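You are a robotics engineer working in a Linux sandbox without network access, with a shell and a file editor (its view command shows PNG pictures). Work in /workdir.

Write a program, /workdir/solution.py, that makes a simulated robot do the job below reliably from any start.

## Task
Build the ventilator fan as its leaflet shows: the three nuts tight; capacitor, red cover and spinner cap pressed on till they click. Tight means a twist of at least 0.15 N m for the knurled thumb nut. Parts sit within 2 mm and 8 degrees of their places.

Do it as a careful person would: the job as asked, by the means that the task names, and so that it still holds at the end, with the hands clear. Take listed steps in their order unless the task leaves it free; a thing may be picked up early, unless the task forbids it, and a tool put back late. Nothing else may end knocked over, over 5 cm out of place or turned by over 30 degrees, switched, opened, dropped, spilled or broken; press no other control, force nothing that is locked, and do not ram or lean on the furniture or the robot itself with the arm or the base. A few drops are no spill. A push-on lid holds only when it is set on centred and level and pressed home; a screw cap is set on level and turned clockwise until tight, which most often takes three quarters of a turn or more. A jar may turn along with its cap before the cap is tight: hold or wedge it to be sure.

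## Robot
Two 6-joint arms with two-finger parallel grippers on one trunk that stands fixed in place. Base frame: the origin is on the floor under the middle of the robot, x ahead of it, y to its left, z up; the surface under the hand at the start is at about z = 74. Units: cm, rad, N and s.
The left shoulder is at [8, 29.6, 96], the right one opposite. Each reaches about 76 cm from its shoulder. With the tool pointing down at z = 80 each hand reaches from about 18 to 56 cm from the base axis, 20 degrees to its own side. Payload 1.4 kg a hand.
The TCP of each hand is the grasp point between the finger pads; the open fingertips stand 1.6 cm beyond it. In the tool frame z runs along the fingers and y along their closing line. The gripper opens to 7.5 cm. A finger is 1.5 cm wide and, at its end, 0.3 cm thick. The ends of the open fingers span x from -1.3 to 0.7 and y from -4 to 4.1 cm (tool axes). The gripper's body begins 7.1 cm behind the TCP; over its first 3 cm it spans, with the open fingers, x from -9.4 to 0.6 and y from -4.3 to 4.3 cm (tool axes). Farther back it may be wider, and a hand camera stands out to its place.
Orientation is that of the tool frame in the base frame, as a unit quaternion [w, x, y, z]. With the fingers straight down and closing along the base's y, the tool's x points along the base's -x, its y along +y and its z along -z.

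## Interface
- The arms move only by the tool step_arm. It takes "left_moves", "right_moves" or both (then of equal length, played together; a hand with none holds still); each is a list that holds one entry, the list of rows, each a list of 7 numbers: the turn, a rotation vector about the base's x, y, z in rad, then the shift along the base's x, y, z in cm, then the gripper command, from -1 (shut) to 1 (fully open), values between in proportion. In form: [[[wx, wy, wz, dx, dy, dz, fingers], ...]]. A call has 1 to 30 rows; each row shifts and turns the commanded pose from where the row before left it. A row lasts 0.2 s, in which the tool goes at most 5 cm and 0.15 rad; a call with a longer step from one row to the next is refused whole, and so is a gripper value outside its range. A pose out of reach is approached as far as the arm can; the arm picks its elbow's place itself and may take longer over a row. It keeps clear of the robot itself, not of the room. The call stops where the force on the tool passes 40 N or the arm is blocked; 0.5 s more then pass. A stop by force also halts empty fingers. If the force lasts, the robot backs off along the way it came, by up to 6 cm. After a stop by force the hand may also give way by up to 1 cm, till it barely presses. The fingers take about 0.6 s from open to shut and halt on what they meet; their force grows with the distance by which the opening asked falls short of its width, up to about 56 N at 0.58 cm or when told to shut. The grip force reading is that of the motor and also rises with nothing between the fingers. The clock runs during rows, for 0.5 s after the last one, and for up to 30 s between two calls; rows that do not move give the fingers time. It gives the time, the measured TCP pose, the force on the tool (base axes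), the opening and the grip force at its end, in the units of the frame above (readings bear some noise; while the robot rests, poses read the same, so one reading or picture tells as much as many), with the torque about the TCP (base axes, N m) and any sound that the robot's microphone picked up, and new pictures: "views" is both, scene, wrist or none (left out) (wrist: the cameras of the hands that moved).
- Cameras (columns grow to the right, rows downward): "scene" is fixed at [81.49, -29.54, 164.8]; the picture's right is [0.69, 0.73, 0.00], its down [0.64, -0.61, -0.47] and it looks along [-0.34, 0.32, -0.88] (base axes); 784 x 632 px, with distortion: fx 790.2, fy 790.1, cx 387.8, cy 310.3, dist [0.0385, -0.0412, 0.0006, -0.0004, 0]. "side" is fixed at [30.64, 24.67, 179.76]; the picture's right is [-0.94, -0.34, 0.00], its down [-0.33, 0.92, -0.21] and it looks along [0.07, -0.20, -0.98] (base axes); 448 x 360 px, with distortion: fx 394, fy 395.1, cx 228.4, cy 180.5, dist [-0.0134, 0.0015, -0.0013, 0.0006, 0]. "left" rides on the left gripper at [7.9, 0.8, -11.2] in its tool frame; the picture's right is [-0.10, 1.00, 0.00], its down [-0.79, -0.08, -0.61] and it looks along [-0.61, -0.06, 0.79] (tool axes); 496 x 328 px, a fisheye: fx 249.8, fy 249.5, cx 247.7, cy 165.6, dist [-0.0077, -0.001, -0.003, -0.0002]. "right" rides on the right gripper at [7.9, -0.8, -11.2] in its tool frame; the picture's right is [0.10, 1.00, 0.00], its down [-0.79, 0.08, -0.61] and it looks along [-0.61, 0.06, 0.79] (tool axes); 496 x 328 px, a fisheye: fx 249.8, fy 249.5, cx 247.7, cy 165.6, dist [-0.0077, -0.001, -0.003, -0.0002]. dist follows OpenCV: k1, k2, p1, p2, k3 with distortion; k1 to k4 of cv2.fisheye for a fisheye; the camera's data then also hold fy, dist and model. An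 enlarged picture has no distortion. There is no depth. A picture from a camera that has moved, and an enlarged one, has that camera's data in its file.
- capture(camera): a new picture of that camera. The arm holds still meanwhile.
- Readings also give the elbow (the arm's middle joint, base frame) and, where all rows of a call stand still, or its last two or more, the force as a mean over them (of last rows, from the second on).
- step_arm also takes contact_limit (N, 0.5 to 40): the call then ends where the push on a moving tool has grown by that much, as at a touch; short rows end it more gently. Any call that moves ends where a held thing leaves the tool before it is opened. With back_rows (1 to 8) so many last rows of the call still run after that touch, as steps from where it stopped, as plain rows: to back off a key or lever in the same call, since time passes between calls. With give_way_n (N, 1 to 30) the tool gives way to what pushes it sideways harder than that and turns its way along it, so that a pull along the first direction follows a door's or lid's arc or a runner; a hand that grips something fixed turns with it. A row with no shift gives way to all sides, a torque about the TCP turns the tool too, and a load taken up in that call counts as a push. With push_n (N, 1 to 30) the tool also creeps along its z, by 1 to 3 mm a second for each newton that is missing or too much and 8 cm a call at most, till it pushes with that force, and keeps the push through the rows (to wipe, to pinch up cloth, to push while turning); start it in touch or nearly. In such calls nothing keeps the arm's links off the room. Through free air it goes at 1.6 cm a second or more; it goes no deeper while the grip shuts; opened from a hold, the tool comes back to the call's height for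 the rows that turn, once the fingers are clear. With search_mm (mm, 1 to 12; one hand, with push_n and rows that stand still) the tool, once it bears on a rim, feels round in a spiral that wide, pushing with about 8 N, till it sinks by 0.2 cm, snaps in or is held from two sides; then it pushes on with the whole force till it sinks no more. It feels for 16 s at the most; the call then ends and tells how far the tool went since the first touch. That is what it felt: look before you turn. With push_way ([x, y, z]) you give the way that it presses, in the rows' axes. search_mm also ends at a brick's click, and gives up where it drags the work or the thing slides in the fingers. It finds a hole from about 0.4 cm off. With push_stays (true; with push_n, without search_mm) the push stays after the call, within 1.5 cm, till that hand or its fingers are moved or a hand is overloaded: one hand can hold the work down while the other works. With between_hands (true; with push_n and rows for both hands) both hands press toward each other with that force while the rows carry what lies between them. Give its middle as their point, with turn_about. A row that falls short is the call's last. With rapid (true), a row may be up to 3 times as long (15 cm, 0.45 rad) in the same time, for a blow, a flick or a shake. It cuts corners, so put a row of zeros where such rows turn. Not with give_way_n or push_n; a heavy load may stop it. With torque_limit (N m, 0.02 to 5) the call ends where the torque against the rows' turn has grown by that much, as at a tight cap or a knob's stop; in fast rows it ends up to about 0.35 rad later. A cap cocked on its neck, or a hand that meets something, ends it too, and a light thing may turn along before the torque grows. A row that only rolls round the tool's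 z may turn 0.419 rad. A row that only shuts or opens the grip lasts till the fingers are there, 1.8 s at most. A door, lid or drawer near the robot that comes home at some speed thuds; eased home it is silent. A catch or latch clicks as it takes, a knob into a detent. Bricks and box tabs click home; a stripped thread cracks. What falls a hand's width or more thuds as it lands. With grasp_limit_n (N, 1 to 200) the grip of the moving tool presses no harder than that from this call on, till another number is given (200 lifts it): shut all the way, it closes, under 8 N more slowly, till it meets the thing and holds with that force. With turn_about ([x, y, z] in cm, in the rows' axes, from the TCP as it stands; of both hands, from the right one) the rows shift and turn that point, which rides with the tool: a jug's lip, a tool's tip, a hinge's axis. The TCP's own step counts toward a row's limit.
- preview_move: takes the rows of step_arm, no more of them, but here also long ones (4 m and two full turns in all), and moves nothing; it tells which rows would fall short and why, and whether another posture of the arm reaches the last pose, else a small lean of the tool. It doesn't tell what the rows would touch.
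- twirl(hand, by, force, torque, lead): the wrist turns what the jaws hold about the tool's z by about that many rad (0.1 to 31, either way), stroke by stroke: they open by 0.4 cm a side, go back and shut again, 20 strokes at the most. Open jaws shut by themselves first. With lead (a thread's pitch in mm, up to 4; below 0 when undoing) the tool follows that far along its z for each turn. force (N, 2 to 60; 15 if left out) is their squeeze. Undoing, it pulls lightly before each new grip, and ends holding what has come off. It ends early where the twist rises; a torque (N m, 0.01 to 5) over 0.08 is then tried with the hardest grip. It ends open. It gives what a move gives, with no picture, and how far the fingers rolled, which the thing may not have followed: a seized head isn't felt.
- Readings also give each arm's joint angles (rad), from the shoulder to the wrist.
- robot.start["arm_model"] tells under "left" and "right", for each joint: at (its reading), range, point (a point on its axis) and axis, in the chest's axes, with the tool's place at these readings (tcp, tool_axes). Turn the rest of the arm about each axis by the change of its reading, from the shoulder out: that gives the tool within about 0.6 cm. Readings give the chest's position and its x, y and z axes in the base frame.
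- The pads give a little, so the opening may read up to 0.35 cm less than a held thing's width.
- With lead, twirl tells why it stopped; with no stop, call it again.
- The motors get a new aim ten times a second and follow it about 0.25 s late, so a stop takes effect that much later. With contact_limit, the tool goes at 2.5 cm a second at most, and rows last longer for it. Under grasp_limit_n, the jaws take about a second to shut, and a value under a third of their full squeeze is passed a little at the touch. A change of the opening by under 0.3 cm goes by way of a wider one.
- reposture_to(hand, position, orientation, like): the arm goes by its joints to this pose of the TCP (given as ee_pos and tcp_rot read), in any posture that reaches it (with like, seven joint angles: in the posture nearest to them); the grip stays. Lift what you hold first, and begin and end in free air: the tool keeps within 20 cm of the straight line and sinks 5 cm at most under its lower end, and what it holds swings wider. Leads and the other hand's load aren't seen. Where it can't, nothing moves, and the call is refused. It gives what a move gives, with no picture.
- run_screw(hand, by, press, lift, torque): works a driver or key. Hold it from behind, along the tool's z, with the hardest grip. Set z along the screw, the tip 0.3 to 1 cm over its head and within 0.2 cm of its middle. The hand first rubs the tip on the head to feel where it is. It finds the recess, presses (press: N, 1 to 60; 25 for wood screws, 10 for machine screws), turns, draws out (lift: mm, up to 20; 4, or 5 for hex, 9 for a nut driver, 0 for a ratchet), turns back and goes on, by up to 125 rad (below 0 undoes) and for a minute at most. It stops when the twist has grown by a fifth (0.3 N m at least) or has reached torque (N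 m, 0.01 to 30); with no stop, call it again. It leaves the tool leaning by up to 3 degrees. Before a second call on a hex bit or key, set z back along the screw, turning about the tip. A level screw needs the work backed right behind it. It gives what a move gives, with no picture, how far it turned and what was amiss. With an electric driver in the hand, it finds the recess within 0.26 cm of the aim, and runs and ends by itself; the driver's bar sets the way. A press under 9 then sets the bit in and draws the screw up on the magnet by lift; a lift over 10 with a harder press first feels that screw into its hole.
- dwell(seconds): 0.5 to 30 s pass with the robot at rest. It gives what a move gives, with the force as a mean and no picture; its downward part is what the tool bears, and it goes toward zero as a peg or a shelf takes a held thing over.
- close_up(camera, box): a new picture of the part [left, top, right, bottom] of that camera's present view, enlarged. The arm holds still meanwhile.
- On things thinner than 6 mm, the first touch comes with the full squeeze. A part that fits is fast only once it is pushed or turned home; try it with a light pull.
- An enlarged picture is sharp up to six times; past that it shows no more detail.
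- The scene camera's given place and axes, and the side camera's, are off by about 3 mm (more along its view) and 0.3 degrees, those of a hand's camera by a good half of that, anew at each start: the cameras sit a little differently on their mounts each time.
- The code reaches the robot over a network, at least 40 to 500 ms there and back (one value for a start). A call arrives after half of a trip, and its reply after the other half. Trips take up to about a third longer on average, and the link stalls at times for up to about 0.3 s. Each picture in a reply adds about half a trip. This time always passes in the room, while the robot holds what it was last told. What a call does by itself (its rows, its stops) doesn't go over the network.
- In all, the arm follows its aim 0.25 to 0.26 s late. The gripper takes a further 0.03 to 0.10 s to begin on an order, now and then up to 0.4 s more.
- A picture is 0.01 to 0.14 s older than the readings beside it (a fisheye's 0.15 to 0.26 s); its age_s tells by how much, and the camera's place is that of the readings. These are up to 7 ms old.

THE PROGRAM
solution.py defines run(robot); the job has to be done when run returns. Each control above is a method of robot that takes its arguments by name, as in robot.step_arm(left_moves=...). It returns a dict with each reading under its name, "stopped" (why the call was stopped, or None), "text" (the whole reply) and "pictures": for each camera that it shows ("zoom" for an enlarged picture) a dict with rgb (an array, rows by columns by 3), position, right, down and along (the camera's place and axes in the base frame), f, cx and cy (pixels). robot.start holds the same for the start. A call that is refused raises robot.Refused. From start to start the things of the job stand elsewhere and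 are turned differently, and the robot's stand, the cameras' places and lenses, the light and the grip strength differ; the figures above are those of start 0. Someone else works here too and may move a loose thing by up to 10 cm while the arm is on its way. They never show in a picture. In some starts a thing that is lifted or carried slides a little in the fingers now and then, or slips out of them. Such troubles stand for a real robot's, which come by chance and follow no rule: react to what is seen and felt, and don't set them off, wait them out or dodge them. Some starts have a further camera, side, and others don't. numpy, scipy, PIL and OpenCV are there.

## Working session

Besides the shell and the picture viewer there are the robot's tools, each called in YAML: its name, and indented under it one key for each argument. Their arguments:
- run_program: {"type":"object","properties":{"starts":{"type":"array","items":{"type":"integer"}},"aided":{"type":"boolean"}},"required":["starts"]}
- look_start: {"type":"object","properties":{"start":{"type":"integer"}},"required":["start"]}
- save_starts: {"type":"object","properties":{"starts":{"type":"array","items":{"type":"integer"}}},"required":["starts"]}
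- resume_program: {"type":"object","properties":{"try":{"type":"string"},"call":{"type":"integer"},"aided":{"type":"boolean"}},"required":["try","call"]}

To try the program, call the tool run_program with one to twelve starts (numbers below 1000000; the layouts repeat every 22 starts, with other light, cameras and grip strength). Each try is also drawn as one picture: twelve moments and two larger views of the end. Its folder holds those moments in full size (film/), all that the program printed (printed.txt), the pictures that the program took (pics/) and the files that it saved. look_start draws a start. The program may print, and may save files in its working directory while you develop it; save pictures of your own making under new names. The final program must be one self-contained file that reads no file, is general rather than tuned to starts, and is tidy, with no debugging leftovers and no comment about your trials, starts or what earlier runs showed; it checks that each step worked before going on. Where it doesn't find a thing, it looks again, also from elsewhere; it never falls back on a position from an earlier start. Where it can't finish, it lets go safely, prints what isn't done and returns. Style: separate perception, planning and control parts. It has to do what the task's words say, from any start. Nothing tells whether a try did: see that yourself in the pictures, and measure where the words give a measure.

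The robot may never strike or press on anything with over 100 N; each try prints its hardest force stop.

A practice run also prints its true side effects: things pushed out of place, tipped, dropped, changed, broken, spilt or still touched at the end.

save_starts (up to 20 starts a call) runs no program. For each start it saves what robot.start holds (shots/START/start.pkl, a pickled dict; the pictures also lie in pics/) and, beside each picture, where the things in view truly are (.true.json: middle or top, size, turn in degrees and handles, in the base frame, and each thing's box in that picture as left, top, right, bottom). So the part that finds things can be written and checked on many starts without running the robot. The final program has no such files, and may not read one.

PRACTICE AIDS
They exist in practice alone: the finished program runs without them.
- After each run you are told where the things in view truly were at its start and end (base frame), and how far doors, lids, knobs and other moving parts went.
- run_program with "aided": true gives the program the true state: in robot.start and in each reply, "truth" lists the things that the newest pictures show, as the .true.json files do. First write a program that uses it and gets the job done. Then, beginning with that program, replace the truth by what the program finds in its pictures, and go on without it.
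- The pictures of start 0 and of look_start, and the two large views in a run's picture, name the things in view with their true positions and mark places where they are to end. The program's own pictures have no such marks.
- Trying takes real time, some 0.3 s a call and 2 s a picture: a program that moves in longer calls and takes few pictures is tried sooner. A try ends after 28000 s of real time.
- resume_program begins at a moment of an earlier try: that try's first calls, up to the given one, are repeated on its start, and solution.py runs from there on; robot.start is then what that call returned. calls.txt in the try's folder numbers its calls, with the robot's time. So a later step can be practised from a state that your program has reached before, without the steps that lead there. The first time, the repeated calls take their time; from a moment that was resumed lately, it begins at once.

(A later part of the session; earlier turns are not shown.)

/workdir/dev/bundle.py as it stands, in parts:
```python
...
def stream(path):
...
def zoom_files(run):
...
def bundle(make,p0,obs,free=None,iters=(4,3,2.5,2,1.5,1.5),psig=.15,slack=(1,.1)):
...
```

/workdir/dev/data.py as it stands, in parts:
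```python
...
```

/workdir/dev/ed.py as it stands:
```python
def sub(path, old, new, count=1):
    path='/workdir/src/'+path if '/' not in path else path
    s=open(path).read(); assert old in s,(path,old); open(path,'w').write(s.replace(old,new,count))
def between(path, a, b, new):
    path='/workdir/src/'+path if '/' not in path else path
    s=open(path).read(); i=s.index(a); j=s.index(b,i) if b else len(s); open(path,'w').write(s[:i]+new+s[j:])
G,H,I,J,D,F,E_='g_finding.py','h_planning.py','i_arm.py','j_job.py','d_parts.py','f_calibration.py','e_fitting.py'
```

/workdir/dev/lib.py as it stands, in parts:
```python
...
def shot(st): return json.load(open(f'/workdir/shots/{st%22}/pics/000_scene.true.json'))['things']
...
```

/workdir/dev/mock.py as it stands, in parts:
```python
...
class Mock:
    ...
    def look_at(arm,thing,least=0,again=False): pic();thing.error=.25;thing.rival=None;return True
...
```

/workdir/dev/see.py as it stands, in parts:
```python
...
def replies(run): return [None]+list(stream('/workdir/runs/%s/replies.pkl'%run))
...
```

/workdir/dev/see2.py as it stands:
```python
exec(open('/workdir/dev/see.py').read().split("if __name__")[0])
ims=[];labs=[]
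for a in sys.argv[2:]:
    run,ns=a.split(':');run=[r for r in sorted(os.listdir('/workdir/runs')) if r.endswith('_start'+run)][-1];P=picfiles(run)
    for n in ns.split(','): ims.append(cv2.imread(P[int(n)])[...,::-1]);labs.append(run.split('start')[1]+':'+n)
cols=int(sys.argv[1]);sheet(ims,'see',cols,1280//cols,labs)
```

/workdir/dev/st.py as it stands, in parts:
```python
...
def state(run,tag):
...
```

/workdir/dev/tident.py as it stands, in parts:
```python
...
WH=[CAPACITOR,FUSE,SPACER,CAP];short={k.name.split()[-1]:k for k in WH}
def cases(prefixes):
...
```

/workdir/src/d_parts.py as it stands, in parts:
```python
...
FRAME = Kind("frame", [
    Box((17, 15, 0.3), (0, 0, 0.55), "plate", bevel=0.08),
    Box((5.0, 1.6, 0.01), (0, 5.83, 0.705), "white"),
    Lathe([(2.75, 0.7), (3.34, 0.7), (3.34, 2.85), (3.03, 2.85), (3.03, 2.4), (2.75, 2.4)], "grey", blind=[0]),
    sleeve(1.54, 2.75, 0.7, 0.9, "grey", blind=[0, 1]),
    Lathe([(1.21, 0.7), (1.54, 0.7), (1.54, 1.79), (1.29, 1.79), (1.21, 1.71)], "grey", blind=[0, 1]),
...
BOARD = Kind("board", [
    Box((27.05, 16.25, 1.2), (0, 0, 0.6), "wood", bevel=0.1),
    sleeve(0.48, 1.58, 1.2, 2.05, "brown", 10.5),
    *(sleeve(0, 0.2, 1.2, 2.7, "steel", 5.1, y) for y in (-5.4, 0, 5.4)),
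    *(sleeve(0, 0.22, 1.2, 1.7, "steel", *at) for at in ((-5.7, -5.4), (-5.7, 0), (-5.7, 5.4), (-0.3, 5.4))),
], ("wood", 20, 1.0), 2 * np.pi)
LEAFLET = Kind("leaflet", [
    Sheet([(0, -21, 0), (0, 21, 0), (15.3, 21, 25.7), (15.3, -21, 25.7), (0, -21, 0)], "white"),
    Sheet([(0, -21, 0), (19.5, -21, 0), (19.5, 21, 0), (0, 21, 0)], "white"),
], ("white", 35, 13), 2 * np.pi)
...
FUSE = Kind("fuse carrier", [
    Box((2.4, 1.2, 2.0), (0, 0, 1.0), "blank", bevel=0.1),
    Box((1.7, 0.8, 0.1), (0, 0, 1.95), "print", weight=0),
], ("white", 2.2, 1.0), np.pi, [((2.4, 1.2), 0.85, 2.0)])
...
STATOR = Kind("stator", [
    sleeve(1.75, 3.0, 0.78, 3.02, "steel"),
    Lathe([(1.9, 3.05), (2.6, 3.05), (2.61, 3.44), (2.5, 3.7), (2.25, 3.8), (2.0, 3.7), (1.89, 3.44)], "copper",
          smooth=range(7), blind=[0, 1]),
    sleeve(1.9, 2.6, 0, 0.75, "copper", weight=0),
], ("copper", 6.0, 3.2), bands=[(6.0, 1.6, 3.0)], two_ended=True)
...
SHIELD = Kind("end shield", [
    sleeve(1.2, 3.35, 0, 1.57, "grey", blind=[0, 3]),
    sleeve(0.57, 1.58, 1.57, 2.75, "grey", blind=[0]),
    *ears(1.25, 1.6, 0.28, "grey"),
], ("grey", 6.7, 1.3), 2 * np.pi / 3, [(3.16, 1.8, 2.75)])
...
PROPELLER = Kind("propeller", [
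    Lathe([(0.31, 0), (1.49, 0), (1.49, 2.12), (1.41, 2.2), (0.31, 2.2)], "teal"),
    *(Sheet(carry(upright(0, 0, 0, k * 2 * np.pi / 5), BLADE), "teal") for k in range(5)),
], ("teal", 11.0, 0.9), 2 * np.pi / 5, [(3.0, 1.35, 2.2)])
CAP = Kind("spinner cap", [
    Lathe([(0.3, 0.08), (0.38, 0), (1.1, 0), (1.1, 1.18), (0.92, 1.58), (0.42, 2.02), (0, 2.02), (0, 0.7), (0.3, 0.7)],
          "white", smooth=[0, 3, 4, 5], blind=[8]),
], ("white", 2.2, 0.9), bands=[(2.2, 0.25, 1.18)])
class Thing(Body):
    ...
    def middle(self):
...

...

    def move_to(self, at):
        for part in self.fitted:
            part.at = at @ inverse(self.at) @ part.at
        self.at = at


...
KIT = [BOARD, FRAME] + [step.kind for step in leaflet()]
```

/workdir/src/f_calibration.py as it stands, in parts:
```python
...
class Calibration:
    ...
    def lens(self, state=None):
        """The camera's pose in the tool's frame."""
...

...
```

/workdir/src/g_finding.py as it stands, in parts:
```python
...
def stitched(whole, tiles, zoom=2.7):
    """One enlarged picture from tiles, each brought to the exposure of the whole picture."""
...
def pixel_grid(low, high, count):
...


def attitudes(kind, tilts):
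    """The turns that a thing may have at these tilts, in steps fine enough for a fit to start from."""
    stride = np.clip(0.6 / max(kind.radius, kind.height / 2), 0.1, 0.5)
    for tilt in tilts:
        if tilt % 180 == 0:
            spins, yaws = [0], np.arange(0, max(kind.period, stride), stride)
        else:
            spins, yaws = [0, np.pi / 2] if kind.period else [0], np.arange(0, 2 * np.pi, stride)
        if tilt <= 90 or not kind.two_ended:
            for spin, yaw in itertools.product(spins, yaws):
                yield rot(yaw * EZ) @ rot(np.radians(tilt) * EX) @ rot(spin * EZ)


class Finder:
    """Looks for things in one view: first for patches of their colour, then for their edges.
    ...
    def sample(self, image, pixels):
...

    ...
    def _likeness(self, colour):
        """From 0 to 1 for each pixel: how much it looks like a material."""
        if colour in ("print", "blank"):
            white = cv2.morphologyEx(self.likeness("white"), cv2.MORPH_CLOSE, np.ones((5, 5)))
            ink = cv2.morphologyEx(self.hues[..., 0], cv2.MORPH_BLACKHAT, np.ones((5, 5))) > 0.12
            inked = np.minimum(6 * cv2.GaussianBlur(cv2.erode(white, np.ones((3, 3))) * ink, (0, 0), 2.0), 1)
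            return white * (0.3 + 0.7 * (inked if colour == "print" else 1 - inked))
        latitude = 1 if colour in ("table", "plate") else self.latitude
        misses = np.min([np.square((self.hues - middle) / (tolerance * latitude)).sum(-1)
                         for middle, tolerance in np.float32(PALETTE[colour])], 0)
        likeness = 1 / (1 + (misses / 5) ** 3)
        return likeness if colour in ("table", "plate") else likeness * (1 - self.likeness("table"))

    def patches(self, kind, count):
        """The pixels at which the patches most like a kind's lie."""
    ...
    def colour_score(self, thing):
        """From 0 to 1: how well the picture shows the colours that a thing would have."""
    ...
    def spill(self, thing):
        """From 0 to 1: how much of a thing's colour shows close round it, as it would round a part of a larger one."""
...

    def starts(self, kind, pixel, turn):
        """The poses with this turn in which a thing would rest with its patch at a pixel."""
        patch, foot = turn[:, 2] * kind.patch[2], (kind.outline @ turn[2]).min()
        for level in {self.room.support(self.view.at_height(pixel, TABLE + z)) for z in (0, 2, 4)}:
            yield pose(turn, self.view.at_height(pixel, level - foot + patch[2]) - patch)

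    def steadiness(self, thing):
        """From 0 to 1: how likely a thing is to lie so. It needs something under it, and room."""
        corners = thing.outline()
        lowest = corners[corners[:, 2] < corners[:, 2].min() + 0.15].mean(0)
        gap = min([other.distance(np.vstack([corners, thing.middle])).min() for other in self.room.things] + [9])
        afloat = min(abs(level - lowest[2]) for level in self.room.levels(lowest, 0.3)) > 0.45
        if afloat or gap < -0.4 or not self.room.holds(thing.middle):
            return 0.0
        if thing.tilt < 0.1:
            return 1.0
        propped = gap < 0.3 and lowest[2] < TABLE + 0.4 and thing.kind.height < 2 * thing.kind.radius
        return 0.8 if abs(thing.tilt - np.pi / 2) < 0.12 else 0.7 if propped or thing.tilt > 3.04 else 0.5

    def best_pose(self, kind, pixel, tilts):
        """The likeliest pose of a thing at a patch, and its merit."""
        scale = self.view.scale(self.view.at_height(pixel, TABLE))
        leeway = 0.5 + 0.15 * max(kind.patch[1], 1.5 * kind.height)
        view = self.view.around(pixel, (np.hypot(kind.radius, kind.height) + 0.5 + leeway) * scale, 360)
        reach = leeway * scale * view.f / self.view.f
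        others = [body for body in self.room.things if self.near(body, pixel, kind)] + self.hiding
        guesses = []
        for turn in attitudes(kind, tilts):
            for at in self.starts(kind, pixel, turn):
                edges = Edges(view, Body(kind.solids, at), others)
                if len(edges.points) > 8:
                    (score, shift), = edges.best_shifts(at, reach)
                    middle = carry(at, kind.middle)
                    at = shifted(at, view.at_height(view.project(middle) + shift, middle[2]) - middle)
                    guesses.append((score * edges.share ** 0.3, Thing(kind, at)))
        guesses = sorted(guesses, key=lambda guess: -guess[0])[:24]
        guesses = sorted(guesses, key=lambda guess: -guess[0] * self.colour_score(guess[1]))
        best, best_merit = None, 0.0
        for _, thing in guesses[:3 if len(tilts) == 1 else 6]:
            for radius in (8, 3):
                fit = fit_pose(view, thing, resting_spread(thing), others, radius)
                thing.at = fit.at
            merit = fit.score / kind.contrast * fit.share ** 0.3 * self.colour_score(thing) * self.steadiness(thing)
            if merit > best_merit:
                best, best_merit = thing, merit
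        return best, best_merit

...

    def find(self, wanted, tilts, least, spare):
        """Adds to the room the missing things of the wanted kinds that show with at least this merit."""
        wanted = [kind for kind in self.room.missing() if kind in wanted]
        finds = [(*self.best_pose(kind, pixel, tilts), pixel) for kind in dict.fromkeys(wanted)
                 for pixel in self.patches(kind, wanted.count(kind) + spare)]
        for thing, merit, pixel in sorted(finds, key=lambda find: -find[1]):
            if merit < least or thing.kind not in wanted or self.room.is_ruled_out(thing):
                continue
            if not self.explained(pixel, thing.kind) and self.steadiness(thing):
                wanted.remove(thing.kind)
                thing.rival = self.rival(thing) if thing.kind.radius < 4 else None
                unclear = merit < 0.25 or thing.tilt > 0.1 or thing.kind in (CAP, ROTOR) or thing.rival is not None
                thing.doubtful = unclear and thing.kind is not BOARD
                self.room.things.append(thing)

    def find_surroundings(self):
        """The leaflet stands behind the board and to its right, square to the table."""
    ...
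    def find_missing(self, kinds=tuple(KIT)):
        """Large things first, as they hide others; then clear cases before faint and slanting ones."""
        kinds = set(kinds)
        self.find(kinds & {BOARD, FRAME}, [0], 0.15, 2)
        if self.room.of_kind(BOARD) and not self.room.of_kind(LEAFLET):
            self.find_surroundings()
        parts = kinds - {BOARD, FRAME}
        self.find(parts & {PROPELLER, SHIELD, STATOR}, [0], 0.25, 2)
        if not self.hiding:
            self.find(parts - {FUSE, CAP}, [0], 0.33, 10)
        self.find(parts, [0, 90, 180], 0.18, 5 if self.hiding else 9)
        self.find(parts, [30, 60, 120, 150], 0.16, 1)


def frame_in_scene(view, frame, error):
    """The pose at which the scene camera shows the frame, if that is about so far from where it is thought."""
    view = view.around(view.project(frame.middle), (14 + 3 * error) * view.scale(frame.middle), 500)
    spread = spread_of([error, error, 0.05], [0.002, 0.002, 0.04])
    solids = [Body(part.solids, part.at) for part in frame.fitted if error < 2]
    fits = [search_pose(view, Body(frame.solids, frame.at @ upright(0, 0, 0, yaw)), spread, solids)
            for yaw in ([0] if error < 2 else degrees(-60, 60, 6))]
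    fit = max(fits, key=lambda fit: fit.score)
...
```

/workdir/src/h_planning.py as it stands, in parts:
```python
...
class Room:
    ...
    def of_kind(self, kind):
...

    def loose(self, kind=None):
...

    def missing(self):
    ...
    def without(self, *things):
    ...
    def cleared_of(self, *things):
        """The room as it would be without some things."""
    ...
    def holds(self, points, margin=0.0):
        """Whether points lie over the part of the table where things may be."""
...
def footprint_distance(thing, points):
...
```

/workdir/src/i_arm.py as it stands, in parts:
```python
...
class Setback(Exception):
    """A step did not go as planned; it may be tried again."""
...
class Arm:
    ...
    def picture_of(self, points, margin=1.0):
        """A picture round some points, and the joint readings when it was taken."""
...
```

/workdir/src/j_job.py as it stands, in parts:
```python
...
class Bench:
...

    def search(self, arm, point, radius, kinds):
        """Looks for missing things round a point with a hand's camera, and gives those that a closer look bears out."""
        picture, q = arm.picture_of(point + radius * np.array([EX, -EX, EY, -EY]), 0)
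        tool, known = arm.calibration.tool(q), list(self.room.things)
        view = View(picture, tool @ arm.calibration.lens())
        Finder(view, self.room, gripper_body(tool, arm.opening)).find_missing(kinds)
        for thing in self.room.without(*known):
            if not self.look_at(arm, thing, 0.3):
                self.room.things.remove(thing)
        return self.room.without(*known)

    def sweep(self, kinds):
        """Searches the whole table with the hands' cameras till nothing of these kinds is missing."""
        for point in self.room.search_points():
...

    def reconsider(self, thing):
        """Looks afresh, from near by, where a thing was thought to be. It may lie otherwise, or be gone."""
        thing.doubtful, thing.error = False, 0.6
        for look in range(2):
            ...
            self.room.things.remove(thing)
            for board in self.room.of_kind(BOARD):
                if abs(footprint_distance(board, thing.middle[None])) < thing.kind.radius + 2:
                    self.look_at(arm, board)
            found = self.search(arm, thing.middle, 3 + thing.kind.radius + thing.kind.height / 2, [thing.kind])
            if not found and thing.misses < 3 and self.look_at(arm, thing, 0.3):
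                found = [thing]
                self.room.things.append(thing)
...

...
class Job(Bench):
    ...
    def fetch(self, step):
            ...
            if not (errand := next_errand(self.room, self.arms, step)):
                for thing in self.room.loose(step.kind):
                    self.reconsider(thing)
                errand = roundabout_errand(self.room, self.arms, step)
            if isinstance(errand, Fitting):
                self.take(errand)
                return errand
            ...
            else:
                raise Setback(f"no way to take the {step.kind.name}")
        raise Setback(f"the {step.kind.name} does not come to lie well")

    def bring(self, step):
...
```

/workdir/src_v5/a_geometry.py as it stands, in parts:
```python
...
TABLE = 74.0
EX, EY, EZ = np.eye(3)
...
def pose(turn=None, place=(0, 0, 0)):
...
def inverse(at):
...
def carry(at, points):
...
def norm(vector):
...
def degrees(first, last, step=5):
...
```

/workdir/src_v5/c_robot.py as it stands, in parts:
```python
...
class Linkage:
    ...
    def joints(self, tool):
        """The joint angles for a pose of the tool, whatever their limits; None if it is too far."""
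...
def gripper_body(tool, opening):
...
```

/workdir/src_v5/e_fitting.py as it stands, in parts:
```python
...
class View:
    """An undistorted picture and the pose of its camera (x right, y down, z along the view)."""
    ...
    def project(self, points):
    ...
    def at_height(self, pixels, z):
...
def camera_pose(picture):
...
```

View /workdir/v/see.jpg

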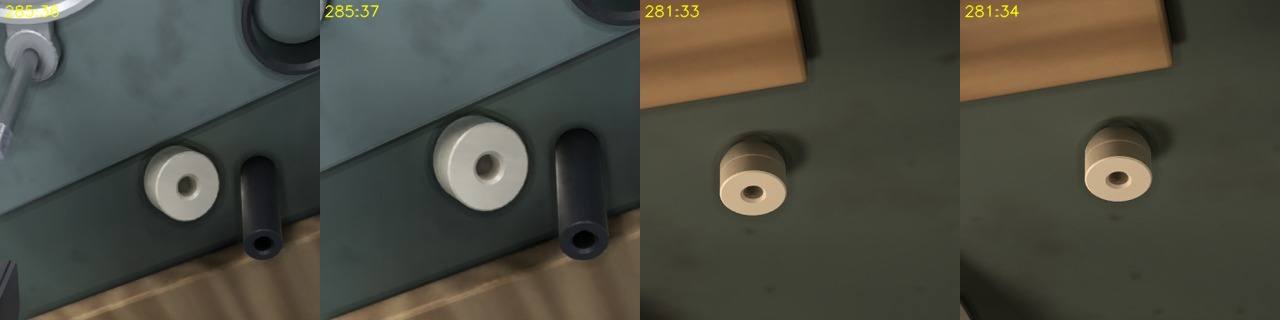

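```bash
cd /workdir && export OPENBLAS_NUM_THREADS=1; python dev/see2.py 3 281:46,48,54,453,67,72; python - <<'E'
exec(open('/workdir/dev/lib.py').read())
for t in shot(17): print(t['name'],t['centre'],t.get('tilt'))
E
```

```text
ventilator frame [49.3, -8.0, 77.3] 0
long distance tube [36.5, 11.9, 76.0] 0
long distance tube [40.9, 5.9, 76.0] 0
long distance tube [37.1, -7.6, 76.0] 0
red-sealed bearing [55.1, 13.3, 75.6] 0
red-sealed bearing [46.8, 24.3, 75.1] 47
small wound stator [28.1, -16.8, 75.9] 0
cage rotor [60.1, 30.4, 79.0] 0
nylon spacer [40.9, 8.8, 75.7] 0
three-eared end shield [57.0, -26.8, 75.4] 0
shaft collar [62.4, 4.1, 74.4] 0
fan propeller [65.3, -5.3, 75.1] 0
porcelain fuse carrier [61.1, 25.2, 75.0] 0
knurled thumb nut [47.0, 4.9, 74.7] 0
knurled thumb nut [52.2, 8.5, 75.9] 0
knurled thumb nut [38.4, 24.3, 75.0] 55
```

View /workdir/v/see.jpg

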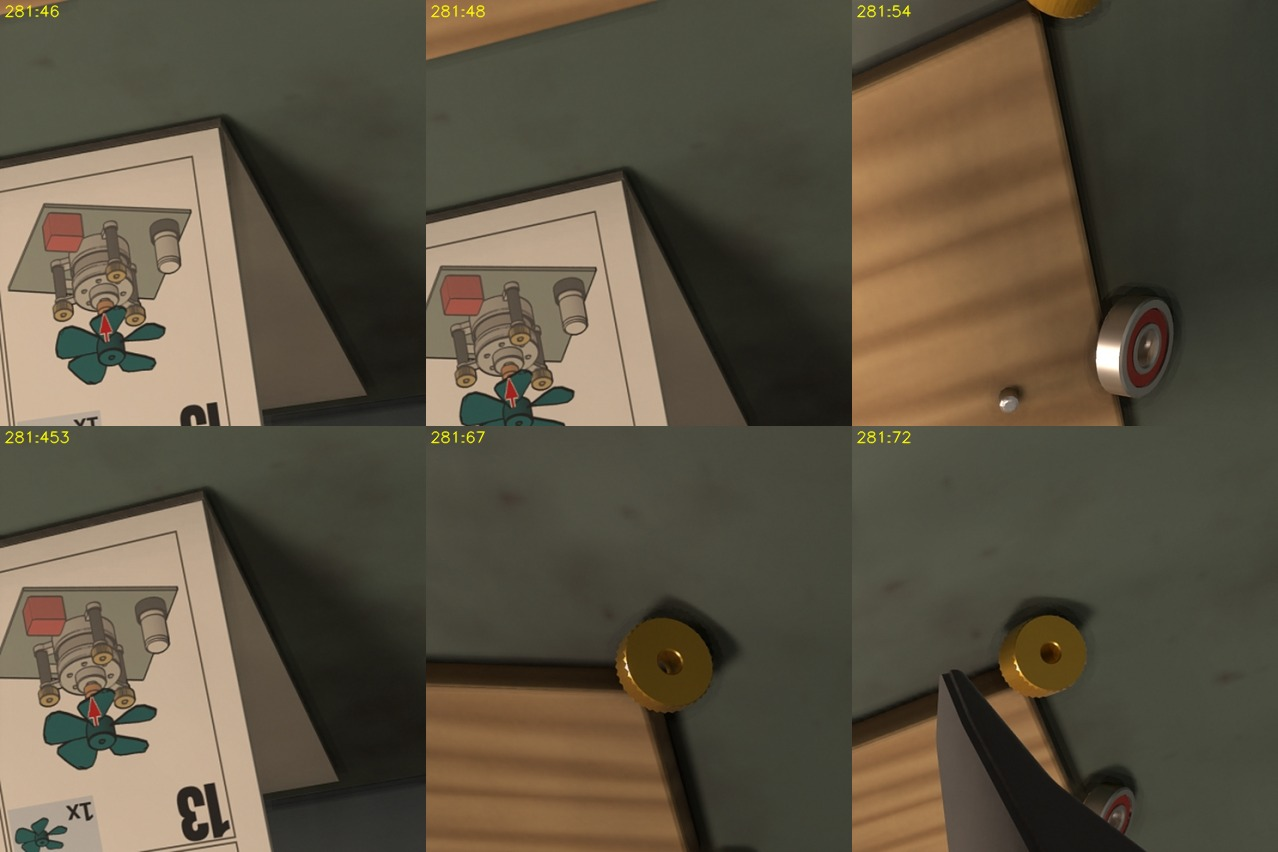

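```bash
cd /workdir && export OPENBLAS_NUM_THREADS=1; awk '$1+0>=12 && $1+0<=81' runs/018_start281/trace.txt | grep -vE "fit (frame|board|leaflet)|hover|calibrate|fit s" | sed -E 's/\[board,frame,[^]]*\]//; s/ +/ /g' | cut -c1-760 | head -50
```

```text
12 5 room frame[48.5 -7.1 74. ] board[52. 17. 73.9] leaflet[72.6 -7.2 74. ] propeller[64.7 -4. 74. ] shield[ 57.5 -26.2 74. ] stator[ 26.9 -15.9 74. ] collar[61.7 5.3 74. ] tube[36.1 -6.5 74. ] nut[46.1 6.1 74. ] tube[35.3 13.4 74. ] capacitor[31.2 19.6 74. ] tube[39.9 7.2 74. ] cover[ 45.8 -40.3 73.9] nut[51.4 9.8 75.2] bearing[54.3 14.7 75.2] cap[69.4 23.4 74. ]? carrier[60.3 26.9 73.9]? spacer[39.9 10.2 75.2] rotor[59.3 31.9 74. ]? missing [bearing,nut]
12 5 sweep [frame]
30 57 sweep 
30 57 reconsider cap[69.4 23.4 74. ]
34 64 search L [69.35 23.39 75.01] 5.11 [spinner cap] -> [cap[69.3 22. 74. ]]
34 64 reconsider carrier[60.3 26.9 73.9]
38 66 fit fuse carrier s0.60 sh1.00 d [ 0.11 -0. -0.14] [ 0.3 -0.2 -0.6] chi1
38 66 search L [60.3 26.93 74.94] 5.26 [fuse carrier] -> [carrier[60.3 26.3 73.9]]
38 66 reconsider rotor[59.3 31.9 74. ]
41 68 fit rotor s0.36 sh1.00 d [ 0.02 0.03 -0.05] [ 0.1 0. -0. ] chi0
41 68 search L [59.33 31.93 79. ] 9.64 [rotor] -> [rotor[59.2 31.5 74. ]]
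43 73 search L [67. 2. 74.] 12 -> []
46 77 fit bearing s0.32 sh1.00 d [-1.75 0.41 -0.11] [-0.1 0.1 1.3] chi9
46 77 search L [67. 20. 74.] 12 -> [bearing[73.6 14. 75.2] T89]
46 77 reconsider bearing[73.6 14. 75.2] T89
48 80 search L [73.48 13.66 75.16] 4.60 [bearing] -> []
49 80 fit bearing s0.37 sh0.72 d [-0.05 -0.37 -0. ] [-0.2 0. 4.2] chi1
51 82 search L [48. 2. 74.] 12 -> []
54 86 fit nut s0.62 sh0.11 d [0.06 0.09 0. ] [ 0. 0. -0.] chi0
54 86 search L [48. 20. 74.] 12 -> []
57 94 search R [ 67. -17. 74.] 12 -> []
60 101 search L [67. 37. 74.] 12 -> []
63 107 search R [ 48. -17. 74.] 12 -> []
67 113 fit nut s0.30 sh1.00 d [-0.05 -0.01 0.02] [ 0. -0. 0.] chi0
67 113 search L [48. 37. 74.] 12 -> []
69 116 search L [29. 2. 74.] 12 -> []
72 119 fit nut s0.27 sh1.00 d [-0.07 0.03 0.05] [-0. -0. 0.] chi0
72 119 search L [29. 20. 74.] 12 -> []
75 125 search R [ 67. -36. 74.] 12 -> []
77 129 search R [ 29. -17. 74.] 12 -> []
79 133 !! step_arm None left hand out of reach, approached as far as the arm can: row 4 (row 4: the arm would meet the robot's body; short by 0.5 cm and 0.017 rad)
81 133 fit nut s0.36 sh0.86 d [-0.16 0.02 0.04] [-0. -0. 0.] chi0
81 133 search L [29. 37. 74.] 12 -> [nut[37.4 26.1 74. ]]
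81 133 ROOM frame[48.6 -7.1 74. ] board[51.7 16.5 73.9] leaflet[72.6 -7.2 74. ] propeller[64.7 -4. 74. ] shield[ 57.5 -26.2 74. ] stator[ 26.9 -15.9 74. ] collar[61.7 5.3 74. ] tube[36.1 -6.5 74. ] nut[46.1 6.1 74. ] tube[35.3 13.4 74. ] capacitor[31.2 19.6 74. ] tube[39.9 7.2 74. ] cover[ 45.8 -40.3 73.9] nut[51.4 9.8 75.2] bearing[54.3 14.7 75.2] spacer[39.9 10.2 75.2] cap[69.3 22. 74. ] carrier[60.3 26.3 73.9] rotor[59.2 31.5 74. ] bearing[73.5 13.7 75.2] T89 nut[37.4 26.1 74. ] missing []
81 133 site_frame
81 133 take Errand R tube[36.1 -6.5 74. ] cost 0.3 tilt0 w1.2 o2.8
```

```bash
cd /workdir && export OPENBLAS_NUM_THREADS=1; grep -n "def mos" -A14 dev/data.py; cat > /tmp/mk.py <<'E'
exec(open('/workdir/dev/bundle.py').read())
for run in sys.argv[1:]:
    R=list(itertools.islice(stream(f'runs/{run}/replies.pkl'),14));Z=zoom_files(run);k=run.split('start')[1]
    n=next(i for i,r in enumerate(R) if r[0]=='capture');whole=dict(R[n][2]['pictures']['scene'],rgb=cv2.imread(sorted(glob.glob(f'runs/{run}/pics/*_scene.png'))[1])[...,::-1].copy())
    tiles=[dict(R[j][2]['pictures']['zoom'],rgb=cv2.imread(Z[j+1])[...,::-1].copy()) for j in range(n+1,n+10)]
    m=stitched(whole,tiles);cv2.imwrite(f'dev/mos{k}.png',m['rgb'][...,::-1]);pickle.dump({a:b for a,b in m.items() if a!='rgb'},open(f'dev/mos{k}.pkl','wb'))
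E
grep -n "def mos" -A6 dev/*.py | head -20
```

```text
dev/lib.py:22:def mosaic(k):
dev/lib.py-23-    L=load(RUNS[k]);return stitched([e for e in L if e['tag']=='full'][0]['pic'],[e['pic'] for e in L if e['tag']=='tile'])
dev/lib.py-24-def crop(view,point,half):
dev/lib.py-25-    c=view.project(point);h=int(half*view.scale(point));lo=np.clip(np.round(c).astype(int)-h,0,view.size-8);hi=np.clip(lo+2*h,0,view.size)
dev/lib.py-26-    return View(dict(rgb=np.ascontiguousarray(view.rgb[lo[1]:hi[1],lo[0]:hi[0]]),f=view.f,cx=view.centre[0]-lo[0],cy=view.centre[1]-lo[1]),view.at)
dev/lib.py-27-import pickle
dev/lib.py:28:def mos(k): return View({**pickle.load(open('/workdir/dev/mos%d.pkl'%k,'rb')),'rgb':cv2.imread('/workdir/dev/mos%d.png'%k)[...,::-1].copy()})
dev/lib.py-29-def pic(path):
dev/lib.py-30-    j=json.load(open(path+'.json'));j=j.get('camera',j) if isinstance(j.get('camera'),dict) else j
dev/lib.py-31-    return {**j,'rgb':cv2.imread(path+'.png')[...,::-1].copy()}
dev/lib.py-32-def survey_mosaic(run,which=0):
dev/lib.py-33-    fs=sorted(glob.glob('/workdir/runs/%s/pics/*_scene.png'%run))[1:];n=int(os.path.basename(fs[which])[:3])
dev/lib.py-34-    return stitched(pic(fs[which][:-4]),[pic(p[:-4]) for p in [p for p in sorted(glob.glob('/workdir/runs/%s/pics/*_zoom.png'%run),key=lambda p:int(os.path.basename(p).split('_')[0])) if int(os.path.basename(p).split('_')[0])>n][:9]])
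```

```bash
cd /workdir && export OPENBLAS_NUM_THREADS=1; python /tmp/mk.py 018_start279 018_start281 018_start284 018_start285 018_start282; cat > /tmp/e.py <<'E'
exec(open('dev/ed.py').read())
sub(G,'''def attitudes(kind, tilts):''','''UPRIGHT, LYING, SLANTING = [0], [0, 90, 180], [30, 60, 120, 150]


def attitudes(kind, tilts):''')
sub(G,'''    def starts(self, kind, pixel, turn):
''','''    def right_end_up(self, thing):
        """Whether a spinner cap shows its dark bore just when it is thought to stand on its head."""
        if thing.kind is not CAP or abs(thing.at[2, 2]) < 0.8:
            return True
        on_head, spots = thing.at[2, 2] < 0, pixel_grid([-0.6, -0.6], [0.6, 0.6], 13)
        pixels = self.view.project(carry(thing.at, spots @ [EX, EY] + EZ * (0 if on_head else CAP.height)))
        brightness = self.sample(self.hues[..., 0], pixels)
        darker = np.median(brightness[norm(spots) > 0.55]) - np.percentile(brightness[norm(spots) < 0.35], 20)
        return on_head == (darker > 0.22)

    def starts(self, kind, pixel, turn):
''')
sub(G,'''        if afloat or gap < -0.4 or not self.room.holds(thing.middle):
''','''        on_leaflet = any(footprint_distance(other, thing.middle[None]) < 0.2 for other in self.room.of_kind(LEAFLET))
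        if afloat or on_leaflet or gap < -0.4 or not self.room.holds(thing.middle):
''')
sub(G,'''self.colour_score(thing) * self.steadiness(thing)
''','''self.colour_score(thing) * self.steadiness(thing)
            merit *= 1 if self.right_end_up(thing) else 0.4
''')
sub(G,'''    def find(self, wanted, tilts, least, spare):
        """Adds to the room the missing things of the wanted kinds that show with at least this merit."""
        wanted = [kind for kind in self.room.missing() if kind in wanted]
        finds = [(*self.best_pose(kind, pixel, tilts), pixel) for kind in dict.fromkeys(wanted)
                 for pixel in self.patches(kind, wanted.count(kind) + spare)]
''','''    def likeliest_kind(self, thing, kinds):
        """Which of some kinds of the same colour a thing is. It stays what it was unless another is clearly better."""
        def merit(kind):
            pixels = sorted(self.patches(kind, 4), key=lambda pixel: norm(pixel - self.view.project(thing.middle)))
            seen, merit = self.best_pose(kind, pixels[0], LYING) if pixels else (None, 0.0)
            there = seen and norm(seen.middle - thing.middle) < 2.5
            merit = merit * (1 - self.spill(seen)) if there else 0.0
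            return max(1.3 * merit, 0.3) if kind is thing.kind else merit
        return max(kinds, key=merit)

    def find(self, wanted, least, spare, *tilts):
        """Adds to the room the missing things of the wanted kinds that show with at least this merit."""
        wanted = [kind for kind in self.room.missing() if kind in wanted]
        finds = [(*self.best_pose(kind, pixel, group), pixel) for kind in dict.fromkeys(wanted)
                 for pixel in self.patches(kind, wanted.count(kind) + spare) for group in tilts]
''')
between(G,'''        self.find(kinds & {BOARD, FRAME}''','''def frame_in_scene''','''        self.find(kinds & {BOARD, FRAME}, 0.15, 2, UPRIGHT)
        if self.room.of_kind(BOARD) and not self.room.of_kind(LEAFLET):
            self.find_surroundings()
        parts = kinds - {BOARD, FRAME}
        self.find(parts & {PROPELLER, SHIELD, STATOR}, 0.25, 2, UPRIGHT)
        if self.hiding:
            self.find(parts, 0.18, 4, LYING, SLANTING)
        else:
            self.find(parts - {FUSE, CAP}, 0.33, 10, UPRIGHT)
            self.find(parts, 0.18, 9, LYING)
            self.find(parts, 0.16, 1, SLANTING)


''')
sub(J,'''    def search(self, arm, point, radius, kinds):
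        """Looks for missing things round a point with a hand's camera, and gives those that a closer look bears out."""
        picture, q = arm.picture_of(point + radius * np.array([EX, -EX, EY, -EY]), 0)
        tool, known = arm.calibration.tool(q), list(self.room.things)
        view = View(picture, tool @ arm.calibration.lens())
        Finder(view, self.room, gripper_body(tool, arm.opening)).find_missing(kinds)
''','''    def finder(self, arm, point, radius, room):
        picture, q = arm.picture_of(point + radius * np.array([EX, -EX, EY, -EY]), 0)
        tool = arm.calibration.tool(q)
        return Finder(View(picture, tool @ arm.calibration.lens()), room, gripper_body(tool, arm.opening))

    def search(self, arm, point, radius, kinds):
        """Looks for missing things round a point with a hand's camera, and gives those that a closer look bears out."""
        known = list(self.room.things)
        self.finder(arm, point, radius, self.room).find_missing(kinds)
''')
sub(J,'''    def reconsider(self, thing):
''','''    def identify(self, arm, thing):
        """Tells a white thing from the others. If it proves to be one of them, the two change their kinds."""
        free = self.room.missing() + [other.kind for other in self.room.loose()]
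        kinds = [kind for kind in dict.fromkeys(free) if kind.patch[0] == thing.kind.patch[0] == "white"]
        if len(kinds) > 1:
            kind = self.finder(arm, thing.middle, 6, self.room.cleared_of(thing)).likeliest_kind(thing, kinds)
            for other in self.room.loose(kind) if kind is not thing.kind else []:
                other.change_to(thing.kind)
                other.doubtful = True
            thing.change_to(kind)

    def reconsider(self, thing):
''')
sub(J,'''            self.room.things.remove(thing)
            for board in self.room.of_kind(BOARD):
                if abs(footprint_distance(board, thing.middle[None])) < thing.kind.radius + 2:
                    self.look_at(arm, board)
            found =''','''            for board in self.room.of_kind(BOARD):
                if abs(footprint_distance(board, thing.middle[None])) < thing.kind.radius + 2:
                    self.look_at(arm, board)
            self.identify(arm, thing)
            self.room.things.remove(thing)
            found =''')
sub(D,'''    def move_to(self, at):
''','''    def change_to(self, kind):
        """Makes it a thing of another kind, about the same middle."""
        self.at = self.at @ pose(None, self.kind.middle - kind.middle)
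        self.kind, self.solids = kind, kind.solids

    def move_to(self, at):
''')
sub(J,'''                for thing in self.room.loose(step.kind):
                    self.reconsider(thing)
''','''                for thing in self.room.loose(step.kind):
                    thing.misses += hopeless
                    self.reconsider(thing)
''') if 0 else None
sub(J,'''            else:
                raise Setback(f"no way to take the {step.kind.name}")
''','''            else:
                for thing in self.room.loose(step.kind):
                    thing.misses += 1
                raise Setback(f"no way to take the {step.kind.name}")
''')
E
python /tmp/e.py; grep -n "class Body" -A32 src/b_solids.py
cat > dev/tsearch.py <<'E'
# tsearch.py run n kinds : rerun a hand search offline
exec(open('/workdir/dev/st.py').read())
_bp=Finder.best_pose
def bp(s,kind,pixel,tilts):
    t,m=_bp(s,kind,pixel,tilts)
    if t is not None and m>.1: print('   ',kind.name,tilts[0],'%.2f'%m,t.middle.round(1),'T%d'%np.degrees(t.tilt),'st %.1f col %.2f'%(s.steadiness(t),s.colour_score(t)))
    return t,m
Finder.best_pose=bp
def setup(run,n,tag='p'):
    R=list(itertools.islice(stream(f'runs/{run}/replies.pkl'),n));Z=zoom_files(run);job=state(run,tag);c,k,r=R[n-1]
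    arm=[a for a in job.arms if a.side==k['camera']][0];p=dict(r['pictures']['zoom'],rgb=cv2.imread(Z[n])[...,::-1].copy())
    q=arm.linkage.joints(camera_pose(p)@inverse(arm.calibration.mount));tool=arm.calibration.tool(q)
    return job,View(p,tool@arm.calibration.lens()),gripper_body(tool,7.5)
if __name__=='__main__':
    run=sys.argv[1]
    for a in sys.argv[2:]:
        n,names=a.split(':');job,v,hand=setup(run,int(n));room=job.room;kinds=[k for k in dict.fromkeys(KIT) if k.name.split()[-1] in names.split(',')]
        for k in kinds: room.things.remove(room.of_kind(k)[-1])
        known=list(room.things);t0=time.process_time();print(a);Finder(v,room,hand).find_missing(kinds)
        print(' ->',[(t.kind.name,t.middle.round(1),int(np.degrees(t.tilt))) for t in room.without(*known)],'%.0fs'%(time.process_time()-t0))
E
python dev/tsearch.py 018_start281 33:cap 45:bearing,nut 53:bearing,nut 66:bearing,nut 71:bearing,nut 80:bearing,nut; python dev/tsearch.py 018_start285 36:cap
```

```text
174:class Body:
175-    """Solids at a pose."""
176-
177-    def __init__(self, solids, at=None):
178-        self.solids, self.at = solids, np.eye(4) if at is None else at
179-
180-    def cast(self, eye, rays):
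181-        """Distance along each unit ray to its first hit, and the colour there."""
182-        eye, rays = carry(inverse(self.at), eye), rays @ self.at[:3, :3]
183-        nearest, colours = np.full(len(rays), np.inf), np.full(len(rays), "", object)
184-        for solid in self.solids:
185-            away = solid.middle - eye
186-            near = np.flatnonzero(away @ away - (rays @ away) ** 2 < solid.reach ** 2)
187-            if len(near):
188-                t, face = solid.cast(eye, rays[near])
189-                first = t < nearest[near]
190-                nearest[near[first]] = t[first]
191-                colours[near[first]] = np.array(solid.colours, object)[face[first]]
192-        return nearest, colours
193-
194-    def distance(self, points):
195-        points = (points - self.at[:3, 3]) @ self.at[:3, :3]
196-        return np.min([solid.distance(points) for solid in self.solids], 0)
197-
198-    def outline(self):
199-        return carry(self.at, np.vstack([solid.outline() for solid in self.solids]))
200-
201-
33:cap
    spinner cap 0 0.34 [69.5 22.  74.7] T179 st 0.7 col 0.81
    spinner cap 30 0.20 [69.2 22.  75.1] T109 st 0.5 col 0.80
 -> [('spinner cap', array([69.5, 22. , 74.7]), 179)] 2s
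45:bearing,nut
    bearing 0 0.13 [74.3 14.5 75.2] T89 st 0.8 col 0.75
    bearing 30 0.15 [74.1 15.1 75.2] T67 st 0.5 col 0.74
 -> [] 2s
53:bearing,nut
    bearing 0 0.12 [45.8 25.4 75.2] T90 st 0.8 col 0.55
    bearing 30 0.25 [45.9 25.5 75.2] T50 st 0.7 col 0.82
    bearing 0 0.18 [42.6 25.3 75.2] T91 st 0.8 col 0.43
    nut 0 0.36 [37.5 25.5 74.7] T0 st 1.0 col 0.94
    nut 30 0.28 [37.6 25.6 74.9] T26 st 0.7 col 0.92
 -> [('nut', array([37.5, 25.5, 74.7]), 0), ('bearing', array([45.9, 25.5, 75.2]), 50)] 3s
66:bearing,nut
    bearing 0 0.12 [46.4 25.8 75.2] T90 st 0.8 col 0.59
    bearing 30 0.14 [45.9 25.9 75.2] T54 st 0.5 col 0.83
    nut 0 0.27 [37.6 25.8 74.7] T0 st 1.0 col 0.88
    nut 30 0.21 [37.3 25.7 75. ] T30 st 0.5 col 0.94
 -> [('nut', array([37.6, 25.8, 74.7]), 0)] 1s
71:bearing,nut
    nut 0 0.35 [37.7 25.7 74.7] T0 st 1.0 col 0.92
    nut 30 0.39 [37.6 25.6 75. ] T56 st 0.7 col 0.91
 -> [('nut', array([37.6, 25.6, 75. ]), 56)] 2s
80:bearing,nut
    bearing 0 0.13 [38.2 23.5 76.4] T90 st 0.8 col 0.86
    nut 0 0.33 [37.5 26.1 74.7] T0 st 1.0 col 0.91
    nut 30 0.27 [37.5 26.  75. ] T57 st 0.5 col 0.92
 -> [('nut', array([37.5, 26.1, 74.7]), 0)] 1s
36:cap
    spinner cap 0 0.35 [ 52.8 -17.6  75. ] T0 st 1.0 col 0.90
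    spinner cap 30 0.31 [ 52.7 -17.9  74.9] T148 st 0.5 col 0.93
    spinner cap 30 0.10 [ 53.4 -22.7  75.8] T116 st 0.5 col 0.73
    spinner cap 30 0.10 [ 48.4 -18.   75.8] T116 st 0.5 col 0.81
    spinner cap 30 0.11 [ 50.4 -19.9  75.8] T116 st 0.5 col 0.62
 -> [('spinner cap', array([ 52.8, -17.6,  75. ]), 0)] 2s
```

```bash
cd /workdir && export OPENBLAS_NUM_THREADS=1; cat > /tmp/e.py <<'E'
exec(open('dev/ed.py').read())
between(G,'''        on_head, spots = thing.at[2, 2] < 0''','''    def starts(''','''        on_head = thing.at[2, 2] < 0
        top = carry(thing.at, pixel_grid([-0.5, -0.5], [0.5, 0.5], 11) @ [EX, EY] + EZ * (0 if on_head else CAP.height))
        return on_head == (self.sample(self.likeness("hole"), self.view.project(top)).max() > 0.5)

''')
sub(G,'''        if colour in ("print", "blank"):
''','''        if colour == "hole":
            around = cv2.morphologyEx(self.hues[..., 0], cv2.MORPH_CLOSE, np.ones((9, 9)))
            return np.clip(2 * cv2.blur(around - self.hues[..., 0], (3, 3)), 0, 1)
        if colour in ("print", "blank"):
''')
between(G,'''        if thing.tilt < 0.1:
            return 1.0
        propped''','''    def best_pose''','''        propped = gap < 0.3 and lowest[2] < TABLE + 0.4 and thing.kind.height < 2 * thing.kind.radius
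        lying = abs(thing.tilt - np.pi / 2) < 0.12
        likelihood = 1.0 if thing.tilt < 0.1 else 0.8 if lying else 0.7 if propped or thing.tilt > 3.04 else 0.5
        return likelihood / (1 + (min(gap, 0) / 0.4) ** 2)

''')
E
python /tmp/e.py; sed -i "s/'st %.1f col %.2f'%(s.steadiness(t),s.colour_score(t))/'st %.2f col %.2f'%(s.steadiness(t),s.colour_score(t)),'gap %.2f'%min(o.distance(t.outline()).min() for o in s.room.things)/" dev/tsearch.py;  python dev/tsearch.py 018_start281 33:cap 53:bearing,nut 66:bearing,nut 71:bearing,nut 80:bearing,nut; python dev/tsearch.py 018_start285 36:cap
cat > /tmp/a.py <<'E'
exec(open('/workdir/dev/tident.py').read().split("if __name__")[0])
out=[]
for run,n,kind,arm,q,p,job in cases(['016','018']):
    if kind is not CAP: continue
    tool=arm.calibration.tool(q);v=View(p,tool@arm.calibration.lens());pt=v.at_height(v.size/2,TABLE+1)
    room=job.room.cleared_of(*[t for t in job.room.loose() if norm((t.middle-pt)[:2])<3.5 or t.kind in WH or n>150])
    F=Finder(v,room,gripper_body(tool,7.5));px=sorted(F.patches(CAP,3),key=lambda x:norm(x-v.size/2))[:1]
    t,m=F.best_pose(CAP,px[0],LYING);on_head=t.at[2,2]<0
    top = carry(t.at, pixel_grid([-0.5, -0.5], [0.5, 0.5], 11) @ [EX, EY] + EZ * (0 if on_head else CAP.height))
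    out.append('%s m%.2f T%d h%.2f'%(run[9:],m,np.degrees(t.tilt),F.sample(F.likeness('hole'),v.project(top)).max()))
print(' | '.join(out))
E
python /tmp/a.py
```

```text
33:cap
    spinner cap 0 0.34 [69.5 22.  74.7] T179 st 0.70 col 0.81 gap 3.19
    spinner cap 30 0.20 [69.2 22.  75.1] T109 st 0.50 col 0.80 gap 2.89
 -> [('spinner cap', array([69.5, 22. , 74.7]), 179)] 1s
53:bearing,nut
    bearing 0 0.10 [45.  25.1 75.2] T89 st 0.77 col 0.56 gap -0.07
    bearing 30 0.25 [45.9 25.5 75.2] T50 st 0.70 col 0.82 gap 0.29
    bearing 0 0.18 [42.6 25.3 75.2] T91 st 0.80 col 0.43 gap 0.31
    nut 0 0.36 [37.5 25.5 74.7] T0 st 1.00 col 0.94 gap 0.19
    nut 30 0.28 [37.6 25.6 74.9] T26 st 0.70 col 0.92 gap 0.10
 -> [('nut', array([37.5, 25.5, 74.7]), 0), ('bearing', array([45.9, 25.5, 75.2]), 50)] 2s
66:bearing,nut
    bearing 0 0.12 [46.4 25.8 75.2] T90 st 0.80 col 0.59 gap 0.17
    bearing 30 0.14 [45.9 25.9 75.2] T54 st 0.50 col 0.83 gap 0.51
    nut 0 0.27 [37.6 25.8 74.7] T0 st 1.00 col 0.88 gap 0.28
    nut 30 0.21 [37.3 25.7 75. ] T30 st 0.50 col 0.94 gap 0.48
 -> [('nut', array([37.6, 25.8, 74.7]), 0)] 1s
71:bearing,nut
    nut 0 0.35 [37.7 25.7 74.7] T0 st 1.00 col 0.92 gap 0.25
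    nut 30 0.39 [37.6 25.6 75. ] T56 st 0.70 col 0.91 gap 0.23
 -> [('nut', array([37.6, 25.6, 75. ]), 56)] 1s
80:bearing,nut
    bearing 0 0.13 [38.2 23.5 76.4] T90 st 0.80 col 0.86 gap 0.07
    nut 0 0.33 [37.5 26.1 74.7] T0 st 1.00 col 0.91 gap 0.63
    nut 30 0.27 [37.5 26.  75. ] T57 st 0.50 col 0.92 gap 0.59
 -> [('nut', array([37.5, 26.1, 74.7]), 0)] 1s
36:cap
    spinner cap 0 0.28 [ 52.6 -17.9  75.1] T89 st 0.80 col 0.94 gap 0.45
    spinner cap 30 0.31 [ 52.7 -17.9  74.9] T148 st 0.50 col 0.93 gap 0.52
    spinner cap 30 0.10 [ 53.4 -22.7  75.8] T116 st 0.50 col 0.73 gap -0.02
    spinner cap 30 0.10 [ 48.4 -18.   75.8] T116 st 0.50 col 0.81 gap -0.02
    spinner cap 30 0.11 [ 50.4 -19.9  75.8] T116 st 0.50 col 0.62 gap -0.02
 -> [('spinner cap', array([ 52.7, -17.9,  74.9]), 148)] 2s
220 m0.58 T0 h0.46 | 221 m0.43 T0 h0.28 | 222 m0.56 T0 h0.24 | 223 m0.27 T0 h0.18 | 224 m0.57 T0 h0.10 | 225 m0.51 T0 h0.13 | 230 m0.16 T90 h0.66 | 231 m0.46 T0 h0.08 | 232 m0.52 T0 h0.33 | 233 m0.64 T0 h0.15 | 234 m0.56 T0 h0.29 | 239 m0.59 T0 h0.19 | 268 m0.62 T0 h0.16 | 268 m0.56 T0 h0.15 | 270 m0.52 T0 h0.40 | 271 m0.71 T0 h0.49 | 272 m0.51 T0 h0.10 | 273 m0.65 T0 h0.17 | 279 m0.30 T89 h0.06 | 280 m0.46 T0 h0.25 | 281 m0.34 T179 h1.00 | 282 m0.61 T0 h0.11 | 284 m0.54 T0 h0.22 | 285 m0.28 T89 h1.00
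```

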